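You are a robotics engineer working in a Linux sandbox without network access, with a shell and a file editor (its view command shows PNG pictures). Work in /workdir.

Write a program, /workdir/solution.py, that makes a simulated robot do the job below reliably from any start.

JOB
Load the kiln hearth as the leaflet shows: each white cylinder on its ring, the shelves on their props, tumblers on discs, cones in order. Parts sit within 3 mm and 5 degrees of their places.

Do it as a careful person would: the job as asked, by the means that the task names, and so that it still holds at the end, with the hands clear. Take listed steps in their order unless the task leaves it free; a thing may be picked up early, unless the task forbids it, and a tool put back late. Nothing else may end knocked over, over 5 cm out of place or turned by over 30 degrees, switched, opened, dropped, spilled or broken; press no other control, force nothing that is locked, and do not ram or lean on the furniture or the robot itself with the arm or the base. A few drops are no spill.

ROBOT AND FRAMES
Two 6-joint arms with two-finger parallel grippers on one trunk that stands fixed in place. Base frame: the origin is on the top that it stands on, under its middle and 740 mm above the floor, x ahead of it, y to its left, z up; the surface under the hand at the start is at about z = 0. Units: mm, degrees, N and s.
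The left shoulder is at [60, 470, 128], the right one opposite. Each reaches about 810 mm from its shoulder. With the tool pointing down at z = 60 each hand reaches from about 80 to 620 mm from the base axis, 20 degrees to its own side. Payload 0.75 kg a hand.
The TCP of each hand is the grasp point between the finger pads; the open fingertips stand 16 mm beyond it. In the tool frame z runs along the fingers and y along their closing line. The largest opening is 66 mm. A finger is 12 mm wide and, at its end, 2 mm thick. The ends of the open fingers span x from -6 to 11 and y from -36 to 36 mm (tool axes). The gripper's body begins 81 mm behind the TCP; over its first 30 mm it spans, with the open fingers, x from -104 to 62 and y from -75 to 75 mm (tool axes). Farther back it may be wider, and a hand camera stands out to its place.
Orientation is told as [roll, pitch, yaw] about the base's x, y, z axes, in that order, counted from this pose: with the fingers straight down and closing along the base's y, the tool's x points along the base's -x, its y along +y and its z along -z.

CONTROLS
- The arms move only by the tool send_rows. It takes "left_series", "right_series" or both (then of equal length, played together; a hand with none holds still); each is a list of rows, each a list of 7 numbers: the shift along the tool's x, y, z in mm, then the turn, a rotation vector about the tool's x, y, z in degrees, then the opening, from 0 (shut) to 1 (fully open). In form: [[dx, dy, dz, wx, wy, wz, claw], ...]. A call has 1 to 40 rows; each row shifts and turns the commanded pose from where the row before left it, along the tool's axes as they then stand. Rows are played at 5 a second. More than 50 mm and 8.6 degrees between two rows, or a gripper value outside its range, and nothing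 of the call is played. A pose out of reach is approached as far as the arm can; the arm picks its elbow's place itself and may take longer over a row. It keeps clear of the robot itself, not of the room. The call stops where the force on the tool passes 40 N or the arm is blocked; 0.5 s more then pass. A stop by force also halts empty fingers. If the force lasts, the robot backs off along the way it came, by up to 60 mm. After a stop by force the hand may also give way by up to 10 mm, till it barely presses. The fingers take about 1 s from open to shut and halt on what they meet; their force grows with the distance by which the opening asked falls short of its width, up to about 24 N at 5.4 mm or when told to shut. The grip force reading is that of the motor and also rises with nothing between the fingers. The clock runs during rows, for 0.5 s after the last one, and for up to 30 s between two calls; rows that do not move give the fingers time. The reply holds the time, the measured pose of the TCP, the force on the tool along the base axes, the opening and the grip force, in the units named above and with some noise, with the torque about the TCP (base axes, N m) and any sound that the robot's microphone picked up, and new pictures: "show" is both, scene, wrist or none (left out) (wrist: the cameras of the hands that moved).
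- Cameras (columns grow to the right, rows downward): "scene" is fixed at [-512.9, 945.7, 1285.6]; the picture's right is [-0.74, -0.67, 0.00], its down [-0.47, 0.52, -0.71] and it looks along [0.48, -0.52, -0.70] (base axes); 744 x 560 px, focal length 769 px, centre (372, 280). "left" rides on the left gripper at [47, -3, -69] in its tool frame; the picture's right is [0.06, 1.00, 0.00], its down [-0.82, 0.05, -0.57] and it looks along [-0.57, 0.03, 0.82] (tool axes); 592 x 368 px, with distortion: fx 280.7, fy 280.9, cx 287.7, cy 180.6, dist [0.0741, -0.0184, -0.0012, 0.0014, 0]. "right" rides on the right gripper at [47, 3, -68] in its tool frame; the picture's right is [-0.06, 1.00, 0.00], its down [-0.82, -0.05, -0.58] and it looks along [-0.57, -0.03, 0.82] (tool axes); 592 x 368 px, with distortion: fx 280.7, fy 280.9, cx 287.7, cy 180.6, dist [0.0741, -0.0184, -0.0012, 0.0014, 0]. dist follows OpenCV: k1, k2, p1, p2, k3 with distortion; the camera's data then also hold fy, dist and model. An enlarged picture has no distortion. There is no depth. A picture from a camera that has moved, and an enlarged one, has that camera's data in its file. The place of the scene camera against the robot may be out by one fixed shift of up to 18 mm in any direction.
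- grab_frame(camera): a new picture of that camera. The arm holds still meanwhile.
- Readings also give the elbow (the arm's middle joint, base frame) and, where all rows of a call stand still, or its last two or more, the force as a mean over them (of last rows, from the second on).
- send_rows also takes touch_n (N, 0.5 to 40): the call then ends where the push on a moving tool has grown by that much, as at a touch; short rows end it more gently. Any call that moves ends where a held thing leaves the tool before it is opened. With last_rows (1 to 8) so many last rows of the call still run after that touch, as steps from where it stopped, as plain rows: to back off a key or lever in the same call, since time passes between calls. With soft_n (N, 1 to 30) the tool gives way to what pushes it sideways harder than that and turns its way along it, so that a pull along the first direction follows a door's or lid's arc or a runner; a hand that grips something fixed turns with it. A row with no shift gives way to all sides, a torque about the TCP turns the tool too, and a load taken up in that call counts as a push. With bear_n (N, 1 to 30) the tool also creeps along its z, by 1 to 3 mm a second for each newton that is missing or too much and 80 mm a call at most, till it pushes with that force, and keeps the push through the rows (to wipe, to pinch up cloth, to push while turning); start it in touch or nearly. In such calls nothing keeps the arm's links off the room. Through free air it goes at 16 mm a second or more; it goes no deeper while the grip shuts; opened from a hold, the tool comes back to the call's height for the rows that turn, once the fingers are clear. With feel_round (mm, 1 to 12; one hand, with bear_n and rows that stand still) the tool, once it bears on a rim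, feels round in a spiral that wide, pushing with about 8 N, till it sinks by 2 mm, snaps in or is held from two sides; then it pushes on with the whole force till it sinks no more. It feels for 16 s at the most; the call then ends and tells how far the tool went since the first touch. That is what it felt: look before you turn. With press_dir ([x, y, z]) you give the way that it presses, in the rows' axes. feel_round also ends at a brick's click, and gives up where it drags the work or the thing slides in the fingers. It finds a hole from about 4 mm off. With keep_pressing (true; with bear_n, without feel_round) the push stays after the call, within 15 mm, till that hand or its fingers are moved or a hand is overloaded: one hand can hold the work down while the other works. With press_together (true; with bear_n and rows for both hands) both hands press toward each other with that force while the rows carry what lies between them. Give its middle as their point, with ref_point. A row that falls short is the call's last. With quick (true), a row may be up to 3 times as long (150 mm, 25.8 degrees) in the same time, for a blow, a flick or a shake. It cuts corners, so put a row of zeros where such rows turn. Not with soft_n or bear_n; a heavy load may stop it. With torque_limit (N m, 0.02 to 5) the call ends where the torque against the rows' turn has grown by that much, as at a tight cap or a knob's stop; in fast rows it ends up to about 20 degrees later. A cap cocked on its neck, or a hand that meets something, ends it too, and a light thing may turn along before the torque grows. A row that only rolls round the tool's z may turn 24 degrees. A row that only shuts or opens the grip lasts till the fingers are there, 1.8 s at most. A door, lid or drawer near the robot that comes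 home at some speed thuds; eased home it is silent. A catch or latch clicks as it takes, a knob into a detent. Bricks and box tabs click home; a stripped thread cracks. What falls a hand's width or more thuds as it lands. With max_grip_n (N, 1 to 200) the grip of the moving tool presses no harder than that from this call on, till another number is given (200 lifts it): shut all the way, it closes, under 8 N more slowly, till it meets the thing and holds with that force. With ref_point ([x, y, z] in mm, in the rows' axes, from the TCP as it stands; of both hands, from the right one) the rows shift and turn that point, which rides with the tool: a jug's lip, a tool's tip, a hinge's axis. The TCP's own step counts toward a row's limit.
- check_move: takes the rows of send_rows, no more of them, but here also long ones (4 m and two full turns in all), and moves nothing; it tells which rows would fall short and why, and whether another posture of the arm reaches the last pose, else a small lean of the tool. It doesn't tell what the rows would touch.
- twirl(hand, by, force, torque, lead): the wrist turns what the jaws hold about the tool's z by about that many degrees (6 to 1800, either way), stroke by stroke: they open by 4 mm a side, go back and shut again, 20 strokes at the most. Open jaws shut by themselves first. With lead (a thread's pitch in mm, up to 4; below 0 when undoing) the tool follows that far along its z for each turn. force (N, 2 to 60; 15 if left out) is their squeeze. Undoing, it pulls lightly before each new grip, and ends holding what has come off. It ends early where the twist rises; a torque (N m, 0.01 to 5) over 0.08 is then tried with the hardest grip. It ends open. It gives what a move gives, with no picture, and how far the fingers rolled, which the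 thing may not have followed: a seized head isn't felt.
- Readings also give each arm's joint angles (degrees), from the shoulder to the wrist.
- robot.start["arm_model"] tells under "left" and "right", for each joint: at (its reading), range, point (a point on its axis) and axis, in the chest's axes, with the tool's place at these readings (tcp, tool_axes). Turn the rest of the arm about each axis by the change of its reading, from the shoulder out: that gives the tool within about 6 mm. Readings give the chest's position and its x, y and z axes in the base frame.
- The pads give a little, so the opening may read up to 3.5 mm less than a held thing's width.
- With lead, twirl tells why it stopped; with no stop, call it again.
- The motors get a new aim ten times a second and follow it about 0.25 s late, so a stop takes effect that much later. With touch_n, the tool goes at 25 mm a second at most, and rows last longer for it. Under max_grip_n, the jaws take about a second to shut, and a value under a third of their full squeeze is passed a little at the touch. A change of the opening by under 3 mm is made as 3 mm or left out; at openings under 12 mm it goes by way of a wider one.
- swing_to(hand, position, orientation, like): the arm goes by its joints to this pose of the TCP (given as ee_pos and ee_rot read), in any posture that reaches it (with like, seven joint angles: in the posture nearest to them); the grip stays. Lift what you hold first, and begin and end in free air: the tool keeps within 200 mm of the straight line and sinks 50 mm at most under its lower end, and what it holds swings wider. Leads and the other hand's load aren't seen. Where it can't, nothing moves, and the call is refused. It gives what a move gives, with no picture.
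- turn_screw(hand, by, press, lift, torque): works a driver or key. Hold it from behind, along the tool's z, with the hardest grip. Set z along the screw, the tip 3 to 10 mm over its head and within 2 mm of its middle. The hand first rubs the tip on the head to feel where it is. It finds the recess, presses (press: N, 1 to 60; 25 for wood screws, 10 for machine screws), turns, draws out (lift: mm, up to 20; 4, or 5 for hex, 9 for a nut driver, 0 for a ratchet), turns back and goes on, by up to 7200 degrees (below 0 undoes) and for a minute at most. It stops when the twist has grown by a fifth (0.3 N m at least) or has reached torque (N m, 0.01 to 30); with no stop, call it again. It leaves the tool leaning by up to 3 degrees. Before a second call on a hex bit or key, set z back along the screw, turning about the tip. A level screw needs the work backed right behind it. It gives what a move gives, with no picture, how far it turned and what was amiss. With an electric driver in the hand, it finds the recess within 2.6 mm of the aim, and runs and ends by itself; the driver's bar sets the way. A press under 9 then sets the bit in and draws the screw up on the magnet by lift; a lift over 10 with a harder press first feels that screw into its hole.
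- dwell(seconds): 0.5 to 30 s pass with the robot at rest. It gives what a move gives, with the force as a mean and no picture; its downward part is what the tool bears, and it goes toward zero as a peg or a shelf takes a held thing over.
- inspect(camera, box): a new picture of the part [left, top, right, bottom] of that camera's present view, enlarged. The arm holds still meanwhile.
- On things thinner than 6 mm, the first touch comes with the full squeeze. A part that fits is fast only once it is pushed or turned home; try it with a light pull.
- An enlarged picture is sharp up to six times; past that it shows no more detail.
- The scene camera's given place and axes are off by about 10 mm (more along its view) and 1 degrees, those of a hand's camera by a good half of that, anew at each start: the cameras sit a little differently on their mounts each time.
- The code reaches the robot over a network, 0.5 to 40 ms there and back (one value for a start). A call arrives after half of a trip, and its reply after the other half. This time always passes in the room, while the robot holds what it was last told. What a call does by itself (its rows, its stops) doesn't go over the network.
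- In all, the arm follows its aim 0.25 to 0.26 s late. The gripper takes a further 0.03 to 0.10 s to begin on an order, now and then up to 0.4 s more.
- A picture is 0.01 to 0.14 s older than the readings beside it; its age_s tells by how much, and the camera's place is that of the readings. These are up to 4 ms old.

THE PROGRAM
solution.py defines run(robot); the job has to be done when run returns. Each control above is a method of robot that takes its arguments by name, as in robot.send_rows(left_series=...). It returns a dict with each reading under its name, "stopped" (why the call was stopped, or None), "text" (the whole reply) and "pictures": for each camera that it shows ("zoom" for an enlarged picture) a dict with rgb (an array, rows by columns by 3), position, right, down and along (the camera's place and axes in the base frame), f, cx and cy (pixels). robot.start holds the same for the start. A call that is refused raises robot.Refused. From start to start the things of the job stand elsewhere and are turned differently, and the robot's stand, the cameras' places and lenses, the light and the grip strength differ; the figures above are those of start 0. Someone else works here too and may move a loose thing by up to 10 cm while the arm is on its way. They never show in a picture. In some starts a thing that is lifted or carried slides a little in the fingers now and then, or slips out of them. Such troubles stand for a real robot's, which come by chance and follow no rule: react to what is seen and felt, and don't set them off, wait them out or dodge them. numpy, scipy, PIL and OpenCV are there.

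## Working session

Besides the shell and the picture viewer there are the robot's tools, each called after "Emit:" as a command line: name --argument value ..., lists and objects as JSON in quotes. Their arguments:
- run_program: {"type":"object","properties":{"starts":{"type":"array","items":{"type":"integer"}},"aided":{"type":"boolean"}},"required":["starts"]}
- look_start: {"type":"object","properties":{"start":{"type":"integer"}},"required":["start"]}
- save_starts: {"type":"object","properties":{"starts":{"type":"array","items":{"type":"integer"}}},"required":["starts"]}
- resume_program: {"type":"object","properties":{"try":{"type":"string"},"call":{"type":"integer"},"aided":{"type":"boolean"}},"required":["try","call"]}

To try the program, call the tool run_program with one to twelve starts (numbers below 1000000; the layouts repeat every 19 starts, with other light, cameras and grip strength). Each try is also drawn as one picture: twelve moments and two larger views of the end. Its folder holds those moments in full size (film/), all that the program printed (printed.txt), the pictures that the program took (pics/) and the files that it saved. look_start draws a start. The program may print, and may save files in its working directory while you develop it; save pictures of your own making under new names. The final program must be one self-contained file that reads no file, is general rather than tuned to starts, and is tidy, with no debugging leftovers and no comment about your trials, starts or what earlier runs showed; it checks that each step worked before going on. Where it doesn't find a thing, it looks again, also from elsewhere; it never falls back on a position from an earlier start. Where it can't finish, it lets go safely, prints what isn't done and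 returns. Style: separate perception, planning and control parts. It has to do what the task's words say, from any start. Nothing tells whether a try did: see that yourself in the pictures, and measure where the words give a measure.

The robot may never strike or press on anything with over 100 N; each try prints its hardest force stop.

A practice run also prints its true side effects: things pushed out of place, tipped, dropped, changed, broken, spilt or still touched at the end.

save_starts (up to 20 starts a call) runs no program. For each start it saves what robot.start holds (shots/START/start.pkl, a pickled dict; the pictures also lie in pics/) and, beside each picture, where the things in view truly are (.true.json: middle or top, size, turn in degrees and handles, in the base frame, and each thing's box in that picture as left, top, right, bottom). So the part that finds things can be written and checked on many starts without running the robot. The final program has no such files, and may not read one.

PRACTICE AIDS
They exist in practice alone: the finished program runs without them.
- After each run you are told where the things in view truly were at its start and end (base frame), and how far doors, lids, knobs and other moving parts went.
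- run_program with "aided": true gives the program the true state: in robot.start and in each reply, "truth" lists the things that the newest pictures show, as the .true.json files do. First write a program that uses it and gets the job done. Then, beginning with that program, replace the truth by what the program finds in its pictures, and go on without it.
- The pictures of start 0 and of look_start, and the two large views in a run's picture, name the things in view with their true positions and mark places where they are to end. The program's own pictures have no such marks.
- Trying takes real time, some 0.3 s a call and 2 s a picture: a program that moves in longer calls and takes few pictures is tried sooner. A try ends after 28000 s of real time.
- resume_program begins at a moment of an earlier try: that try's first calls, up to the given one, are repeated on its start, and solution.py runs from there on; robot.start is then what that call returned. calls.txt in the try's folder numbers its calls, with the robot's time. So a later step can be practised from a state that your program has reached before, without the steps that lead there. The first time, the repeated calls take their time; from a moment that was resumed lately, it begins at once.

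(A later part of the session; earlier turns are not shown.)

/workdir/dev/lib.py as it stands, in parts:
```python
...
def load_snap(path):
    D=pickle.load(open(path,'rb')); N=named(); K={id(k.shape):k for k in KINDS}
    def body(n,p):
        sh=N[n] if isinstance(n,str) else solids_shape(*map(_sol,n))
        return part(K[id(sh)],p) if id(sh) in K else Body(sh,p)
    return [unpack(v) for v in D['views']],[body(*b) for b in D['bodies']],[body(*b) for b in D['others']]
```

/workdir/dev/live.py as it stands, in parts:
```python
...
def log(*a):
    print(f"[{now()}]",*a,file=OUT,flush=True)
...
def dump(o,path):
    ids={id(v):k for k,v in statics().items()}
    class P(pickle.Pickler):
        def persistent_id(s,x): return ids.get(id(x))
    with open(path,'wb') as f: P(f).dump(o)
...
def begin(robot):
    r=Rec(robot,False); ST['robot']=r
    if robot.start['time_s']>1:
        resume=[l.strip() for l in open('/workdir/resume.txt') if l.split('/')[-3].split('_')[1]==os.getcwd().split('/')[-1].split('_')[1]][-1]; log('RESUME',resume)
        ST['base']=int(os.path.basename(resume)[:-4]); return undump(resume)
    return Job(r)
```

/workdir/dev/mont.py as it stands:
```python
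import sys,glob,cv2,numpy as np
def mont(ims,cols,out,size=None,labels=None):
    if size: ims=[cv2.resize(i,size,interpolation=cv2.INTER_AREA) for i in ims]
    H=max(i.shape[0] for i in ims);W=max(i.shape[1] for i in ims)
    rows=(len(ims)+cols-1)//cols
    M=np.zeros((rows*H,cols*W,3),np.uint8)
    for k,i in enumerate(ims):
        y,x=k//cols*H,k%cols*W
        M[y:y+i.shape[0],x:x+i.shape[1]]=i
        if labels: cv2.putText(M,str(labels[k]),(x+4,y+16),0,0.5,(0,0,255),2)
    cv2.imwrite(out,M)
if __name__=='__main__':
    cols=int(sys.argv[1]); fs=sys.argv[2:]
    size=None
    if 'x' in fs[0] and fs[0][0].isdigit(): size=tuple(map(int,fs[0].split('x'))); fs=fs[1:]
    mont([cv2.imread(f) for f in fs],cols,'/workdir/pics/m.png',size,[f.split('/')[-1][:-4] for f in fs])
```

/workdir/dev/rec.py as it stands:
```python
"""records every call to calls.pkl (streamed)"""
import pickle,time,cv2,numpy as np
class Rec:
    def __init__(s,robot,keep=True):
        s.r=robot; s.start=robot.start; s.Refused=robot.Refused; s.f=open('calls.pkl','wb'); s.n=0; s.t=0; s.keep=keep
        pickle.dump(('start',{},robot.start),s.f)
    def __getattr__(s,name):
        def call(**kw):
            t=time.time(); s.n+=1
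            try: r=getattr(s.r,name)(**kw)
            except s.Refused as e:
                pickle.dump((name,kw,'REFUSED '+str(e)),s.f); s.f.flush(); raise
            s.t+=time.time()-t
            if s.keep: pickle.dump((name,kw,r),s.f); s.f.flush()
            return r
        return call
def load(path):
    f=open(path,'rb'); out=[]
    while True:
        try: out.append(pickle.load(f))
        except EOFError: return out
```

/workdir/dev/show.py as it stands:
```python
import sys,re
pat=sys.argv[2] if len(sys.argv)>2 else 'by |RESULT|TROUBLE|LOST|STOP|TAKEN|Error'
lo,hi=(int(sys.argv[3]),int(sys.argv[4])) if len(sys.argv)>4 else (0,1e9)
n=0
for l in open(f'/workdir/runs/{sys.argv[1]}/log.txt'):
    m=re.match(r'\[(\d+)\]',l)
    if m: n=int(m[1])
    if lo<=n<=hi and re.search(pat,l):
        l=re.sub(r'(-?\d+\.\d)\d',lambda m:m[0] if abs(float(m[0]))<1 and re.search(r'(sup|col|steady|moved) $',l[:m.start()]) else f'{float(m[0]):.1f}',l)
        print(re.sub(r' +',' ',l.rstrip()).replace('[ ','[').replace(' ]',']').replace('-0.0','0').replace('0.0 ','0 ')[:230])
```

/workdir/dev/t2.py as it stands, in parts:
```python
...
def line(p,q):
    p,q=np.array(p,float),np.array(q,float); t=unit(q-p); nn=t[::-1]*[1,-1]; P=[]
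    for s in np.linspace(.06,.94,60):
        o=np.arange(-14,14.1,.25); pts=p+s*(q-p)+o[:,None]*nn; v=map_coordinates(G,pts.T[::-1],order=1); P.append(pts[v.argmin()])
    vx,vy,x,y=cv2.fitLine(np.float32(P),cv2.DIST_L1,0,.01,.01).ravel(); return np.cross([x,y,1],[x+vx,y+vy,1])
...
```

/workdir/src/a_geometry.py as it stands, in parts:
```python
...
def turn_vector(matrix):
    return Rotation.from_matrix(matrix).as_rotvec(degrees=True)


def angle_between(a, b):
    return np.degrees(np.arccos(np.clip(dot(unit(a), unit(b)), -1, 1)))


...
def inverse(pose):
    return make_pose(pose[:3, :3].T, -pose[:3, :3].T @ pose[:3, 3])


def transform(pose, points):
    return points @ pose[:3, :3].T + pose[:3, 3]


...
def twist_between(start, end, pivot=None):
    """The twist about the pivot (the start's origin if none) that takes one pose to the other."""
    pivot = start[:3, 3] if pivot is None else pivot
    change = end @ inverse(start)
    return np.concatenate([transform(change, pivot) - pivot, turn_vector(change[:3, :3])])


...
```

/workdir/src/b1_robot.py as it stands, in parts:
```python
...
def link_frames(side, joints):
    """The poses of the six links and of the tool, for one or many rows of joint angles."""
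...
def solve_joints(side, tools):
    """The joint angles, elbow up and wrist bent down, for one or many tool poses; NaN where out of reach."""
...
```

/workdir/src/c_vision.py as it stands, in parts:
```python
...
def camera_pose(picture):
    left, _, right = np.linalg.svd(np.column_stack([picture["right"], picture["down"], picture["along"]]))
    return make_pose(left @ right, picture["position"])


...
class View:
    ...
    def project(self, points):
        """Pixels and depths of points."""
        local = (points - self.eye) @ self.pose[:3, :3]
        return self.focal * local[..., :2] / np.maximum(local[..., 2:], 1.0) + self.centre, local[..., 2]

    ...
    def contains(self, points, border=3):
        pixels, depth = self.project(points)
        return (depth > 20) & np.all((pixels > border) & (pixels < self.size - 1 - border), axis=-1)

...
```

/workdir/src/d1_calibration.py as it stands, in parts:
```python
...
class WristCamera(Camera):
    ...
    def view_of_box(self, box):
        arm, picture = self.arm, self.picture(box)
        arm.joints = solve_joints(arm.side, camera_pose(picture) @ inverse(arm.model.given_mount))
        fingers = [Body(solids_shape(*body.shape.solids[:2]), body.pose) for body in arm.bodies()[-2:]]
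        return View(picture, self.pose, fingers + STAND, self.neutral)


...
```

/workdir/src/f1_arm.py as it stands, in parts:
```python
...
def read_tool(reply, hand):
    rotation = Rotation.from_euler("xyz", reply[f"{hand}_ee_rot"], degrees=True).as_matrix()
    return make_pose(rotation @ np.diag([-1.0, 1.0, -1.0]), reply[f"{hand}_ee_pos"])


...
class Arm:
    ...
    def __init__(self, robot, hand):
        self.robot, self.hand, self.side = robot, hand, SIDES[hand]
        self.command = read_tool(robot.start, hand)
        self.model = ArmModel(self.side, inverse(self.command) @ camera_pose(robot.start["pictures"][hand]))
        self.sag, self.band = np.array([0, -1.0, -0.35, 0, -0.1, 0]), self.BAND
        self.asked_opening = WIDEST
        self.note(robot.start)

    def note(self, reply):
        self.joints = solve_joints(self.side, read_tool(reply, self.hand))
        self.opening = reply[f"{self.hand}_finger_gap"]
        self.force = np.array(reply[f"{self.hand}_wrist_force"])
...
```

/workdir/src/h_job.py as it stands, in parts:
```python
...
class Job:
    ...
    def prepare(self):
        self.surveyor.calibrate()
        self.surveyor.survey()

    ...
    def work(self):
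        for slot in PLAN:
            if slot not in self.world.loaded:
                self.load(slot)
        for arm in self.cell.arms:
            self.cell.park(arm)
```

```bash
cd /workdir/dev && head -c 600 ../runs/019_start16/calls.txt; ls -la ../runs/*/calls.pkl | awk '$5>5e6{print $5,$9}' | tail -8; cat > z6.py <<'E'
from lib import *
import rec
C=rec.load(sys.argv[1]); S=C[0][2]
M={h:inverse(read_tool(S,h))@camera_pose(S['pictures'][h]) for h in SIDES}; last=S; out={h:[] for h in SIDES}
for n,kw,r in C[1:]:
    if isinstance(r,str): continue
    if n=='inspect' and kw['camera']!='scene':
        h=kw['camera']; t=camera_pose(r['pictures']['zoom'])@inverse(M[h])
        out[h].append(twist_between(np.eye(4),inverse(read_tool(last,h))@t)); keys=list(r)
    elif 'left_ee_pos' in r: last=r
for h in out: print(h,len(out[h]),np.median(out[h],0),np.std(out[h],0))
print(keys); print({k:v for k,v in S.items() if 'ee' in k})
E
```

```text
1 0.8 s swing_to
2 1.5 s swing_to
3 5.2 s send_rows
4 8.8 s send_rows
5 8.8 s inspect
6 9.1 s inspect
7 13.3 s send_rows
8 13.3 s inspect
9 16.0 s send_rows
10 16.0 s inspect
11 18.9 s send_rows
12 18.9 s inspect
13 23.3 s send_rows
14 23.3 s inspect
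15 29.4 s send_rows
16 29.4 s inspect
17 33.0 s send_rows
18 33.0 s inspect
19 37.3 s send_rows
20 37.3 s inspect
21 39.9 s send_rows
22 39.9 s inspect
23 42.4 s send_rows
24 42.4 s inspect
25 50.8 s send_rows
26 50.8 s inspect
27 55.2 s send_rows
28 59.0 s send_rows
29 59.0 s inspect
30 61.8 s send_rows
31 61.9 s inspect
32 65.0 s send_rows
33 65
```

```bash
cd /workdir && ls -laS runs/*/calls.pkl | head -5; sed -i 's/r=Rec(robot,False)/r=Rec(robot,ST.get("keep",False))/' dev/live.py; cat > solution.py <<'E'
import sys; sys.path.insert(0,'/workdir/dev')
from live import *
def run(robot):
    M={h:inverse(read_tool(robot.start,h))@camera_pose(robot.start['pictures'][h]) for h in SIDES}
    for h in SIDES:
        print(h,M[h][:3,3])
        for rows in ([[0,0,0,0,0,0,1]]*2,[[0,0,-5,0,0,0,1]]*2,[[3,0,0,0,0,0,1]],[[0,0,0,0,0,0,1]]*2,[[0,0,0,0,0,20,1]]*4):
            r=robot.send_rows(**{h+'_series':rows},show='wrist'); T=inverse(read_tool(r,h)); z=robot.inspect(camera=h,box=[100,50,400,250]); g=robot.grab_frame(camera=h)
            print(*[twist_between(np.eye(4),T@camera_pose(p['pictures'][k])@inverse(M[h]))[:3] for p,k in ((r,h),(z,'zoom'),(g,h))])
    print(list(z))
E
```

```text
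-rw-r--r-- 1 agent agent 3118647 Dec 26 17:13 runs/011_start16/calls.pkl
-rw-r--r-- 1 agent agent 2895759 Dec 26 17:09 runs/009_start16/calls.pkl
-rw-r--r-- 1 agent agent 2809659 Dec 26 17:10 runs/010_start16/calls.pkl
-rw-r--r-- 1 agent agent 2658255 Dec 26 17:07 runs/008_start16/calls.pkl
-rw-r--r-- 1 agent agent 2561926 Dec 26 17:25 runs/014_start9/calls.pkl
```

Emit:
run_program --starts '[16]'

```text
start 16: the program ran to its end; ended at 10 s after 30 calls; force stops 0; side effects: none; picture: runs/020_start16/film.png
truly, at the start (base frame, mm): kiln hearth middle [356.0, 36.0, 23.0], turned -87.0 degrees; shelf prop middle [293.0, 250.0, 47.0], turned -142.0 degrees; shelf prop middle [161.0, 336.0, 38.0], turned 56.0 degrees; shelf prop middle [205.0, 129.0, 38.0], turned 17.0 degrees; shelf prop middle [251.0, 340.0, 47.0], turned 52.0 degrees; narrow porcelain cylinder middle [503.0, -350.0, 39.0], turned -57.0 degrees; medium porcelain cylinder middle [434.0, -411.0, 32.0], turned -85.0 degrees; wide porcelain cylinder middle [490.0, -256.0, 33.0], turned 48.0 degrees; kiln shelf middle [462.0, 325.0, 22.0], turned -90.0 degrees; firing disc middle [94.0, -190.0, 4.0], turned 135.0 degrees; dipped tumbler middle [337.0, -194.0, 35.0], turned -7.0 degrees; kiln shelf middle [372.0, 325.0, 22.0], turned -90.0 degrees; firing disc middle [309.0, -464.0, 4.0], turned 116.0 degrees; dipped tumbler middle [382.0, -262.0, 35.0], turned -90.0 degrees; cone plaque middle [254.0, -215.0, 16.0], turned 86.0 degrees; witness cone middle [191.0, -466.0, 30.0], turned -169.0 degrees
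truly, at the end (base frame, mm): kiln hearth middle [356.0, 36.0, 23.0], turned -87.0 degrees; shelf prop middle [293.0, 250.0, 47.0], turned -142.0 degrees; shelf prop middle [161.0, 336.0, 38.0], turned 56.0 degrees; shelf prop middle [205.0, 129.0, 38.0], turned 17.0 degrees; shelf prop middle [251.0, 340.0, 47.0], turned 52.0 degrees; narrow porcelain cylinder middle [503.0, -350.0, 39.0], turned -57.0 degrees; medium porcelain cylinder middle [434.0, -411.0, 32.0], turned -85.0 degrees; wide porcelain cylinder middle [490.0, -256.0, 33.0], turned 48.0 degrees; kiln shelf middle [462.0, 325.0, 22.0], turned -90.0 degrees; firing disc middle [94.0, -190.0, 4.0], turned 135.0 degrees; dipped tumbler middle [337.0, -194.0, 35.0], turned -7.0 degrees; kiln shelf middle [372.0, 325.0, 22.0], turned -90.0 degrees; firing disc middle [309.0, -464.0, 4.0], turned 116.0 degrees; dipped tumbler middle [382.0, -262.0, 35.0], turned -90.0 degrees; cone plaque middle [254.0, -215.0, 16.0], turned 86.0 degrees; witness cone middle [191.0, -466.0, 30.0], turned -169.0 degrees
left [ 46.48  -3.47 -67.44]
[0.   0.09 0.  ] [0.   0.09 0.  ] [0.   0.09 0.  ]
[ 0.28  0.18 -0.21] [ 0.28  0.18 -0.31] [ 0.28  0.18 -0.31]
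[ 0.28  0.16 -0.31] [ 0.28  0.16 -0.31] [ 0.28  0.16 -0.31]
[ 0.18  0.15 -0.31] [ 0.18  0.15 -0.31] [ 0.18  0.15 -0.31]
[-0.09  0.63  0.25] [-0.12  0.64  0.25] [-0.27  0.81 -0.05]
right [ 46.4    2.08 -68.52]
[-0.1 -0.1  0. ] [-0.1 -0.1  0. ] [-0.1 -0.1  0. ]
[-0.28  0.19 -0.25] [-0.28  0.19 -0.25] [-0.28  0.19 -0.25]
[-0.19  0.42 -0.16] [-0.19  0.42 -0.16] [-0.19  0.42 -0.16]
[-0.19  0.51 -0.16] [-0.19  0.51 -0.16] [-0.19  0.51 -0.16]
[0.46 1.51 0.06] [0.45 1.5  0.05] [0.45 1.34 0.14]
['stopped', 'text', '1.89 times; it has an f, cx and cy of its own', 'pictures']
```

```bash
cd /workdir && cat > dev/rec.py <<'E'
"""records every call (without pictures) to calls.pkl (streamed)"""
import pickle,time,numpy as np
def slim(r):
    return {**r,'text':'','pictures':{k:{a:b for a,b in p.items() if a!='rgb'} for k,p in r.get('pictures',{}).items()}}
class Rec:
    def __init__(s,robot,keep=True):
        s.r=robot; s.start=robot.start; s.Refused=robot.Refused; s.f=open('calls.pkl','wb'); s.n=0
        pickle.dump(('start',{},slim(robot.start)),s.f)
    def __getattr__(s,name):
        def call(**kw):
            s.n+=1
            try: r=getattr(s.r,name)(**kw)
            except s.Refused as e:
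                pickle.dump((name,kw,'REFUSED '+str(e)),s.f); s.f.flush(); raise
            pickle.dump((name,kw,slim(r)),s.f); s.f.flush()
            return r
        return call
def load(path):
    f=open(path,'rb'); out=[]
    while True:
        try: out.append(pickle.load(f))
        except EOFError: return out
E
cat > solution.py <<'E'
import sys; sys.path.insert(0,'/workdir/dev')
from live import *
def run(robot):
    job=begin(robot)
    try:
        if job.world.table is None: job.prepare()
        job.work()
    except Exception:
        log(traceback.format_exc()); print(traceback.format_exc()[-200:])
    print('loaded',len(job.world.loaded))
E
python3 - <<'E'
def sub(f,a,b,n=1):
    s=open(f).read(); assert s.count(a)>=1,(f,a); open(f,'w').write(s.replace(a,b,n))
f='/workdir/src/f1_arm.py'
sub(f,'''        self.asked_opening = WIDEST
        self.note(robot.start)

    def note(self, reply):
        self.joints = solve_joints(self.side, read_tool(reply, self.hand))
''','''        self.asked_opening, self.bias = WIDEST, np.eye(4)
        self.note(robot.start)

    def note_camera(self, picture):
        """The camera's pose is the finer reading; the tool's readings are made to agree with it."""
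        tool = camera_pose(picture) @ inverse(self.model.given_mount)
        self.joints, self.bias = solve_joints(self.side, tool), inverse(read_tool(self.reply, self.hand)) @ tool

    def note(self, reply):
        self.joints = solve_joints(self.side, read_tool(reply, self.hand) @ self.bias)
''')
sub('/workdir/src/d1_calibration.py','''        arm.joints = solve_joints(arm.side, camera_pose(picture) @ inverse(arm.model.given_mount))
''','''        arm.note_camera(picture)
''')
E
```

```text
(no output)
```

Emit:
run_program --starts '[16]'

```text
start 16: the program ran to its end; ended at 613 s after 500 calls; force stops 0; side effects: none; picture: runs/021_start16/film.png
truly, at the start (base frame, mm): kiln hearth middle [356.0, 36.0, 23.0], turned -87.0 degrees; shelf prop middle [293.0, 250.0, 47.0], turned -142.0 degrees; shelf prop middle [161.0, 336.0, 38.0], turned 56.0 degrees; shelf prop middle [205.0, 129.0, 38.0], turned 17.0 degrees; shelf prop middle [251.0, 340.0, 47.0], turned 52.0 degrees; narrow porcelain cylinder middle [503.0, -350.0, 39.0], turned -57.0 degrees; medium porcelain cylinder middle [434.0, -411.0, 32.0], turned -85.0 degrees; wide porcelain cylinder middle [490.0, -256.0, 33.0], turned 48.0 degrees; kiln shelf middle [462.0, 325.0, 22.0], turned -90.0 degrees; firing disc middle [94.0, -190.0, 4.0], turned 135.0 degrees; dipped tumbler middle [337.0, -194.0, 35.0], turned -7.0 degrees; kiln shelf middle [372.0, 325.0, 22.0], turned -90.0 degrees; firing disc middle [309.0, -464.0, 4.0], turned 116.0 degrees; dipped tumbler middle [382.0, -262.0, 35.0], turned -90.0 degrees; cone plaque middle [254.0, -215.0, 16.0], turned 86.0 degrees; witness cone middle [191.0, -466.0, 30.0], turned -169.0 degrees
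truly, at the end (base frame, mm): kiln hearth middle [356.0, 36.0, 23.0], turned -87.0 degrees; shelf prop middle [334.0, -60.0, 81.0], turned -91.0 degrees; shelf prop middle [409.0, 133.0, 79.0], turned -87.0 degrees; shelf prop middle [324.0, 129.0, 79.0], turned 93.0 degrees; shelf prop middle [420.0, -56.0, 79.0], turned 92.0 degrees; narrow porcelain cylinder middle [327.0, 74.0, 76.0], turned -22.0 degrees; medium porcelain cylinder middle [331.0, 2.0, 73.0], turned 100.0 degrees; wide porcelain cylinder middle [414.0, 40.0, 70.0], turned 47.0 degrees; kiln shelf middle [415.0, 38.0, 121.0], turned -87.0 degrees; firing disc middle [94.0, -190.0, 4.0], turned 135.0 degrees; dipped tumbler middle [337.0, -194.0, 35.0], turned -7.0 degrees; kiln shelf middle [328.0, 34.0, 124.0], turned -87.0 degrees; firing disc middle [412.0, 94.0, 130.0], turned -71.0 degrees; dipped tumbler middle [382.0, -262.0, 35.0], turned -90.0 degrees; cone plaque middle [254.0, -215.0, 16.0], turned 86.0 degrees; witness cone middle [428.0, -320.0, 39.0], turned -180.0 degrees
r.next_transfer(slot)
  File "/workdir/src/e3_transfers.py", line 145, in next_transfer
    raise Trouble(f"no grasp was found for the {slot.name}")
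lib.Trouble: no grasp was found for the right disc

loaded 10
```

```bash
cd /workdir && python3 dev/show.py 021_start16 'by |RESULT|TROUBLE|LOST|STOP|TAKEN|at goal' | cut -c1-140; cd dev; cat > z6.py <<'E'
from lib import *
import rec
C=rec.load(sys.argv[1]); S=C[0][2]
M={h:inverse(read_tool(S,h))@camera_pose(S['pictures'][h]) for h in SIDES}; last=S; out={h:[] for h in SIDES}
for n,kw,r in C[1:]:
    if isinstance(r,str): continue
    if n=='inspect' and kw['camera']!='scene':
        h=kw['camera']; out[h].append((read_tool(last,h),camera_pose(r['pictures']['zoom']),np.array(last[h+'_joint angles']),last['time_s']))
    elif 'left_ee_pos' in r: last=r
for h in out:
    T=np.array([o[0] for o in out[h]]); K=np.array([o[1] for o in out[h]]); J=np.array([o[2] for o in out[h]])[:,[0,1,3,4,5,6]]
    d=K[:,:3,3]-T[:,:3,3]
    for name,A in (('tool',T[:,:3,:3]),('tool+base',np.concatenate([T[:,:3,:3],np.tile(np.eye(3),(len(T),1,1))],2))):
        x=np.linalg.lstsq(A.reshape(-1,A.shape[2]),d.ravel(),rcond=None)[0]; print(h,name,x,(d-A@x).std(0))
    print(' rot',np.std(turn_vector((np.linalg.inv(T)@K@inverse(M[h]))[:,:3,:3]),0))
    F=link_frames(SIDES[h],J)[:,6]; print(' reading-FK',(T-F)[:,:3,3].mean(0),(T-F)[:,:3,3].std(0),' cam-FK',(K@inverse(M[h])-F)[:,:3,3].std(0))
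E
python3 z6.py ../runs/021_start16/calls.pkl
```

```text
[107] narrow cylinder: narrow cylinder at [512.6 -345.7 39.] by right tilt 30 cost 2.8 final True to [332.6 77.3 76.]
[141] at goal [-0.4 -0.4 0.5 0.1 0.2 0.1] [-7.2 -10.4 -2.2]
[146] RESULT narrow cylinder 0.2 mm 0 deg
[146] wide cylinder: wide cylinder at [498.9 -251.3 33.] by right tilt 30 cost 2.8 final True to [420.7 42.2 70.]
[173] at goal [0.1 1.4 0.3 0.2 -0.1 0] [4.1 4.7 1.]
[178] RESULT wide cylinder 1.0 mm 0 deg
[178] medium cylinder: medium cylinder at [443.4 -407.0 32.8] by right tilt 2 cost 1.6 final True to [336.7 3.4 73.]
[208] at goal [0.7 1.1 0.5 0.2 0 -0.2] [-1. -2.4 -1.7]
[213] RESULT medium cylinder 1.3 mm 0 deg
[213] rear right prop: prop at [255.1 342.4 46.5] by left tilt 30 cost 4.7 final True to [426.0 -51.7 78.5]
[249] at goal [0.5 -0.6 4.5 -0.2 -0.1 -0.1] [-14.1 15.1 -6.7]
[254] RESULT rear right prop 0.9 mm 0.8 deg
[254] front right prop: prop at [298.3 253.5 46.5] by left tilt 20 cost 2.7 final True to [340.1 -56.5 78.5]
[273] held steady 0.31/37 moved 0.61/31 [0.5 0.2 -1.1 1.0 0.4 -1.4] TAKEN
[275] held steady 0.30/36 moved 0.67/36 [0.9 -0.3 -1.8 1.2 -1.8 0.3] TAKEN
[290] at goal [0.6 -1.3 3.1 -0.4 -0.2 0.0] [-1.1 2.3 -3.]
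[295] RESULT front right prop 2.5 mm 3.9 deg
[295] rear left prop: prop at [165.1 337.1 37.5] by left tilt 10 cost 1.3 final True to [415.4 136.0 78.5]
[325] at goal [-0.6 0.3 0.1 0.2 0.1 0] [1.7 -0.6 -3.]
[330] RESULT rear left prop 0.7 mm 0 deg
[330] front left prop: prop at [210.1 131.5 37.5] by left tilt 10 cost 1.9 final True to [329.6 131.2 78.5]
[356] at goal [-0.7 0.7 0.3 -0.2 0 0.1] [1.2 -1. 1.7]
[361] RESULT front left prop 0.8 mm 0.3 deg
[361] rear shelf: shelf at [466.7 330.4 22.] by left tilt 20 cost 1.9 final True to [420.7 42.2 121.]
[379] held steady 0.39/57 moved 0.73/110 [-0.9 0.3 0.2 1.0 -0.7 0.6] TAKEN
[389] at goal [0.4 0 1.4 -0.1 -0.1 0.1] [-1.9 0.5 -1.1]
[394] RESULT rear shelf 0.7 mm 0.3 deg
[394] front shelf: shelf at [377.0 328.1 22.] by left tilt 10 cost 1.2 final True to [334.8 37.3 121.]
[420] at goal [0.3 -0.2 2.7 -0.4 -0.2 0.2] [1.1 -1.7 2.7]
[425] RESULT front shelf 0.2 mm 0.4 deg
[425] left disc: disc at [319.1 -461.2 4.] by right tilt 40 cost 8.5 final True to [417.6 97.1 130.]
[443] held steady 0.43/22 moved 0.93/49 [0.4 0 -1.2 0.3 6.4 0.8] TAKEN
[443] TROUBLE the disc can't be set down as it is held
[455] at goal [0.8 0.5 0.7 0.1 -0.1 0.1] [2.9 4.1 5.1]
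[458] left disc: disc at [320.8 -459.6 4.] by right tilt 40 cost 11.3 final True to [417.6 97.1 130.]
[490] at goal [1.0 1.2 1.3 0.4 -0.2 -0.1] [5. 5.6 -0.1]
[495] RESULT left disc 1.0 mm 0 deg
[495] right disc: disc at [102.4 -188.8 4.] by right tilt 20 cost 7.1 final True to [423.8 -12.8 130.]
[499] TROUBLE there is no room for that grasp on the disc
left tool [ 47.01  -3.19 -67.53] [0.28 0.35 0.26]
left tool+base [ 47.05  -2.79 -68.55   0.45  -0.57  -0.98] [0.16 0.15 0.22]
 rot [0.08 0.08 0.04]
 reading-FK [-0.26  0.38  0.33] [0.27 0.24 0.33]  cam-FK [0.37 0.43 0.5 ]
right tool [ 46.96   3.06 -68.69] [0.24 0.3  0.16]
right tool+base [ 47.06   2.81 -68.51   0.82  -0.31   0.11] [0.15 0.2  0.16]
 rot [0.06 0.12 0.04]
 reading-FK [-0.37 -0.29  0.24] [0.25 0.29 0.29]  cam-FK [0.63 0.47 0.35]
```

```bash
cd /workdir/dev && cat > z7.py <<'E'
from lib import *
o=[]
for f in sorted(glob.glob('/workdir/shots/*/start.pkl')):
    S=pickle.load(open(f,'rb')); r=[]
    for h in SIDES:
        K=camera_pose(S['pictures'][h]); M=inverse(read_tool(S,h))@K; r+=[*M[:3,3],*turn_vector(M[:3,:3])]
    o.append(r)
o=np.array(o); print(o.mean(0),o.std(0),np.ptp(o,axis=0),sep='\n')
E
python3 z7.py; cd ..; python3 dev/show.py 021_start16 '.' 255 296 | grep -v near | cut -c1-140; python3 dev/show.py 021_start16 '.' 230 254 | grep -v near | cut -c1-140;  S=runs/021_start16/snap; ls $S | grep -E '^02(6|7|8|9).*jpg' | tr '\n' ' '
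```

```text
[ 47.48  -2.88 -67.47 -28.08 -26.45  83.61  47.6    2.47 -68.54 -26.88 -28.53  90.2 ]
[0.47 0.48 0.21 0.05 0.05 0.04 0.6  0.48 0.17 0.06 0.05 0.04]
[1.63 1.55 0.81 0.2  0.19 0.21 2.21 1.48 0.59 0.23 0.21 0.16]
[256] sight [-2.4 2.3 0.9 5.8 3.2 -0.1] sup 0.70 ev 79 col 0.57
[260] sight [-3.2 5.4 -2.2 8.8 5.8 0.2] sup 0.76 ev 83 col 0.97
[262] settled after 2 [-0.5 1.0 -0.6 -0.1 0.2 -0.2]
[264] sight [3.4 -1.4 -3.2 -3.8 -3.9 4.7] sup 0.60 ev 65 col 0.96
[268] settled after 4 [-0.3 0.1 -0.1 0.1 0 0]
[269] at grasp [-0.4 0.5 -0.4 0.1 0 0.0]
[270] gap 57.9 of 54.0 [-0.4 0.5 -0.3 0.1 0 0.0]
[271] closed [0.4 1.0 0.3 -0.1 -1. 1.6] sup 0.50 ev 55
[273] held steady 0.31/37 moved 0.61/31 [0.5 0.2 -1.1 1.0 0.4 -1.4] TAKEN
[275] held steady 0.30/36 moved 0.67/36 [0.9 -0.3 -1.8 1.2 -1.8 0.3] TAKEN
[277] drift [-0.1 0.1 0.4 0 -0.1 0] sup 0.73 ev 409
[278] held steady 0.66/35 moved 0.74/39 [-0.7 -0.7 0.8 1.4 0.1 1.3]
[281] drift [-0.1 0.3 0.1 -0.3 0 0.0] sup 0.78 ev 298
[282] held steady 0.61/32 moved 0.73/39 [-0.8 -0.7 0.9 1.1 0.1 1.1]
[289] settled after 6 [-0.2 0.4 0.4 0 0.1 0]
[289] above goal [-0.2 0.4 8.4 0 0.1 0]
[290] at goal [0.6 -1.3 3.1 -0.4 -0.2 0.0] [-1.1 2.3 -3.]
[294] drift [0.1 -0.5 0 0.2 0 0] sup 0.73 ev 475
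[295] sight [-2.1 -1.4 0.6 -0.7 0.1 -3.9] sup 0.79 ev 100 col 0.96
[295] RESULT front right prop 2.5 mm 3.9 deg
[295] CHECKPOINT t=375 cpu=47 mem=409
[295] rear left prop: prop at [165.1 337.1 37.5] by left tilt 10 cost 1.3 final True to [415.4 136.0 78.5]
[230] held steady 0.78/50 moved 0.78/50 [-0.1 0 -0.1 0 -0.3 0.1]
[232] held steady 0.92/59 moved 0.94/60 [-0.1 -0.1 -0.1 0.2 -0.4 0.2]
[234] held steady 0.93/59 moved 0.93/60 [-0.1 -0.1 -0.1 0.2 -0.5 0.2]
[236] held steady 0.90/58 moved 0.91/58 [-0.1 -0.1 -0.1 0.2 -0.4 0.2]
[238] drift [-0.3 0.3 0.9 -0.1 -0.1 0.0] sup 0.82 ev 345
[239] held steady 0.70/78 moved 0.82/92 [-0.2 0 -0.1 -0.3 -0.5 0.1]
[242] drift [0.2 0.1 -0.7 -0.1 -0.1 0.0] sup 0.83 ev 174
[243] held steady 0.69/75 moved 0.69/75 [0 0 0 -0.1 0.1 0.1]
[248] settled after 4 [0.5 0.4 -0.2 0.1 -0.1 -0.1]
[248] above goal [0.6 0.5 7.8 0.1 -0.1 -0.1]
[249] at goal [0.5 -0.6 4.5 -0.2 -0.1 -0.1] [-14.1 15.1 -6.7]
[253] drift [-0.2 -0.2 0.3 0.1 0. 0] sup 0.82 ev 435
[254] sight [0.8 -0.3 0.2 0.2 0.1 -0.8] sup 0.71 ev 97 col 0.98
[254] RESULT rear right prop 0.9 mm 0.8 deg
[254] CHECKPOINT t=327 cpu=45 mem=409
[254] front right prop: prop at [298.3 253.5 46.5] by left tilt 20 cost 2.7 final True to [340.1 -56.5 78.5]
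0260_sight0.jpg 0264_sight0.jpg 0271_closed0.jpg 0273_held0.jpg 0275_held0.jpg 0277_drift0.jpg 0278_held0.jpg 0278_held1.jpg 0281_drift0.jpg 0282_held0.jpg 0282_held1.jpg 0294_drift0.jpg 0295_sight0.jpg 0295_sight1.jpg 0297_sight0.jpg 0299_sight0.jpg 
```

```bash
cd /workdir; S=runs/021_start16/snap; python3 dev/mont.py 3 592x380 $S/0256_sight0.jpg $S/0260_sight0.jpg $S/0264_sight0.jpg $S/0271_closed0.jpg $S/0282_held0.jpg $S/0295_sight0.jpg; grep -n 'prop' runs/021_start16/log.txt | head -12 | cut -c1-150
```

```text
17:[107]   found prop [164.81 337.59  35.78] tilt 0 sup 0.80 col 0.74
18:[107]   found prop [255.05 342.37  44.12] tilt 0 sup 0.70 col 0.76
19:[107]   found prop [210.09 131.49  36.63] tilt 1 sup 0.69 col 0.79
20:[107]   found prop [297.76 252.81  44.05] tilt 0 sup 0.69 col 0.75
102:[213] rear right prop: prop at [255.05 342.37  46.5 ] by left tilt 30 cost 4.7 final True to [425.97 -51.69  78.5 ]
105:[218]      near prop 0.76/148 [ 0.61 -0.02 -0.54] 0.82/120 [-0.31 -0.72  0.24]
106:[218]      near prop 0.73/111 [0.5  0.66 0.22] 0.78/120 [-0.53 -0.61 -0.38]
127:[254] RESULT rear right prop 0.9 mm 0.8 deg
129:[254] front right prop: prop at [298.26 253.46  46.5 ] by left tilt 20 cost 2.7 final True to [340.1  -56.51  78.5 ]
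133:[258]      near prop 0.80/122 [-0.3  -0.48  1.93] 0.84/120 [-0.85 -0.45 -0.15]
134:[258]      near prop 0.00/0 [0. 0. 0.] 0.70/115 [-0.06 -1.18  0.29]
153:[295] RESULT front right prop 2.5 mm 3.9 deg
```

View /workdir/pics/m.png

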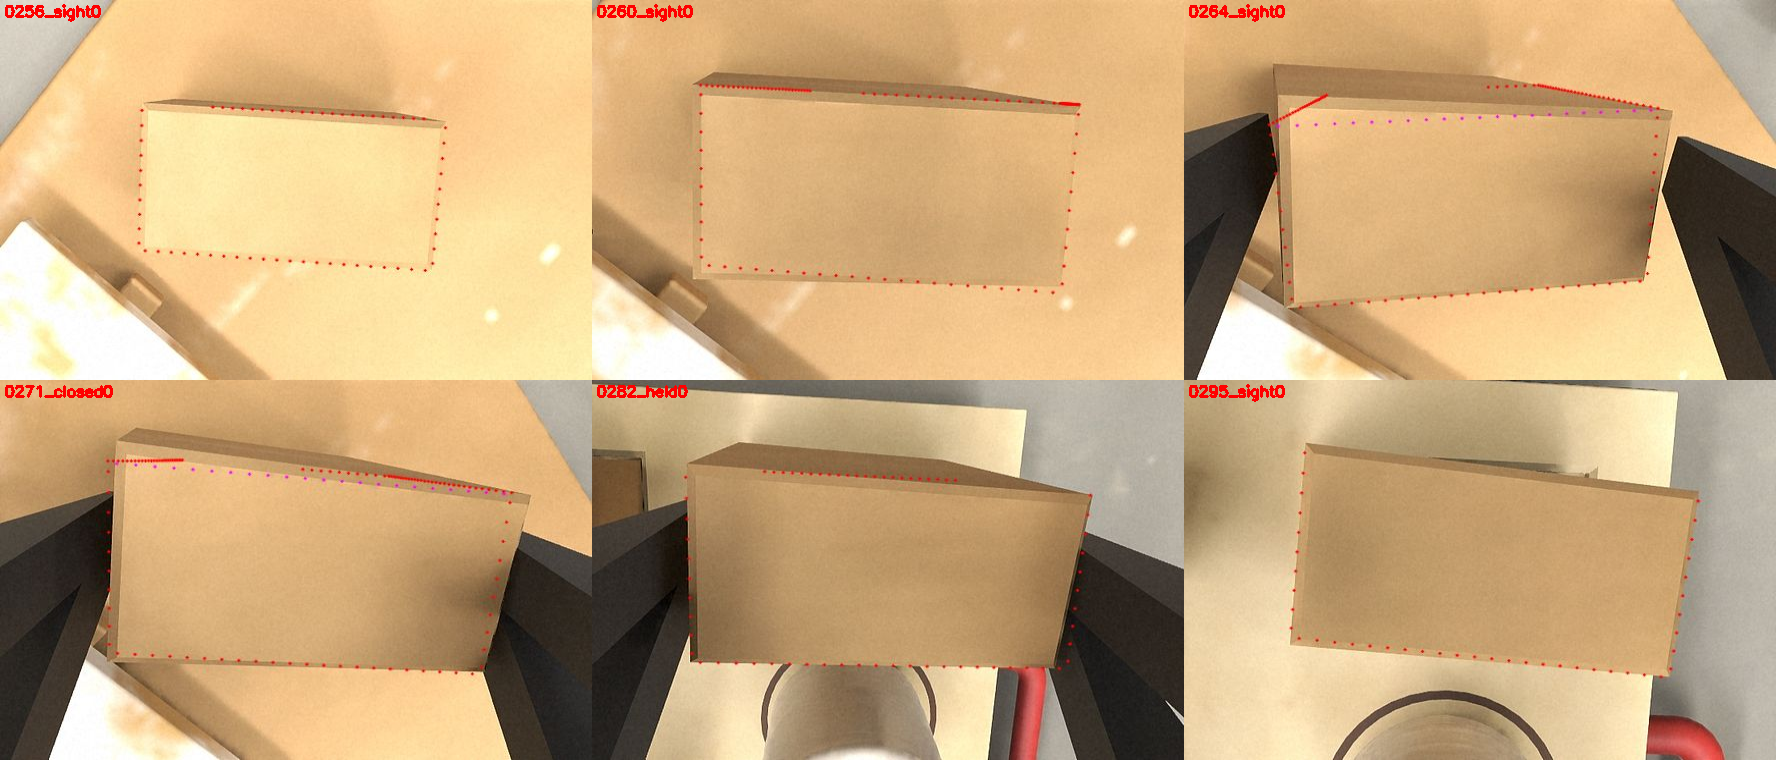

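```bash
cd /workdir; ls runs/021_start16/snap | grep -E '^0(36|37|39|40|42|43|44|49).*jpg' | tr '\n' ' '; cd dev; cat > z2.py <<'E'
from lib import *
ims=[]
def crop(f,i,pt,mm=16):
    V,B,O=load_snap(f'/workdir/runs/021_start16/snap/{f}.pkl'); v=V[i]; b=B[0]
    cs=transform(b.pose,np.array(pt,float)); cs=cs[v.contains(cs,10)]; u,d=v.project(cs[0]); h=mm/2*v.focal/d
    M=np.array([[400/(2*h),0,200-u[0]*200/h],[0,400/(2*h),200-u[1]*200/h]]); im=cv2.warpAffine(v.rgb[:,:,::-1],M,(400,400),flags=cv2.INTER_CUBIC)
    im=np.clip((im-im.mean())*1.6+140,0,255).astype(np.uint8); cv2.line(im,(10,390),(35,390),(0,0,255),3); cv2.putText(im,f'{f} {angle_between(v.eye-cs[0],Z):.0f}',(5,15),0,.5,(0,0,255)); ims.append(im)
S=lambda x,y,z:[(a*x,b*y,c*z) for c in (1,) for a in (1,-1) for b in (1,-1)]
for a in sys.argv[1:]:
    f,i,p=a.split(':'); crop(f,int(i),eval(p))
mont(ims,4,'/workdir/pics/m.png')
E
python3 z2.py '0295_sight:0:S(27,13,37.5)' '0254_sight:1:S(27,13,37.5)' '0363_sight:0:S(29,113,5)' '0425_sight:1:S(29,113,5)[::-1]' '0425_sight:0:S(29,113,5)' '0495_sight:0:[(26,0,4)]' '0495_sight:0:[(-26,0,4)]' '0495_sight:0:[(0,26,4)]'
```

```text
0360_drift0.jpg 0361_sight0.jpg 0361_sight1.jpg 0363_sight0.jpg 0367_sight0.jpg 0369_sight0.jpg 0372_closed0.jpg 0374_held0.jpg 0376_held0.jpg 0378_drift0.jpg 0379_held0.jpg 0379_held1.jpg 0393_drift0.jpg 0394_sight0.jpg 0394_sight1.jpg 0396_sight0.jpg 0398_sight0.jpg 0400_sight0.jpg 0404_closed0.jpg 0406_held0.jpg 0408_held0.jpg 0424_drift0.jpg 0425_sight0.jpg 0425_sight1.jpg 0428_sight0.jpg 0432_sight0.jpg 0436_sight0.jpg 0441_closed0.jpg 0443_held0.jpg 0446_held0.jpg 0449_held0.jpg 0494_drift0.jpg 0495_sight0.jpg 0495_sight1.jpg 0497_sight0.jpg Traceback (most recent call last):
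  File "/workdir/dev/z2.py", line 10, in <module>
    f,i,p=a.split(':'); crop(f,int(i),eval(p))
    ^^^^^
ValueError: too many values to unpack (expected 3)
```

View /workdir/pics/m.png

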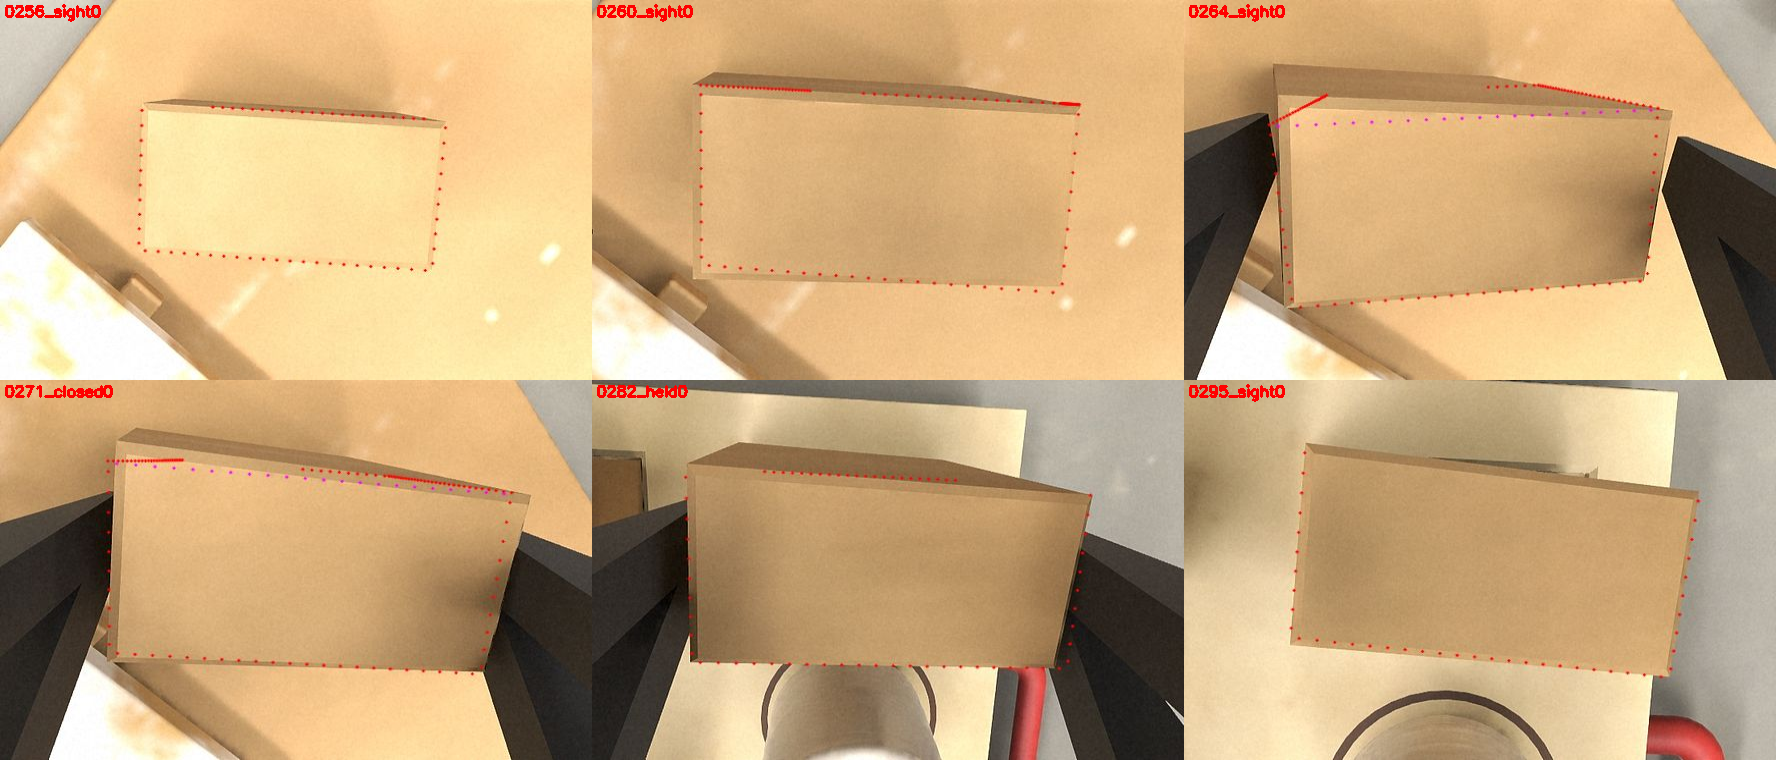

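```bash
cd /workdir/dev; sed -i "s/a.split(':')/a.split(':',2)/" z2.py; python3 z2.py '0295_sight:0:S(27,13,37.5)' '0254_sight:1:S(27,13,37.5)' '0363_sight:0:S(29,113,5)' '0425_sight:1:S(29,113,5)[::-1]' '0425_sight:0:S(29,113,5)' '0495_sight:0:[(26,0,4)]' '0495_sight:0:[(-26,0,4)]' '0495_sight:0:[(0,26,4)]' && echo ok
```

```text
ok
```

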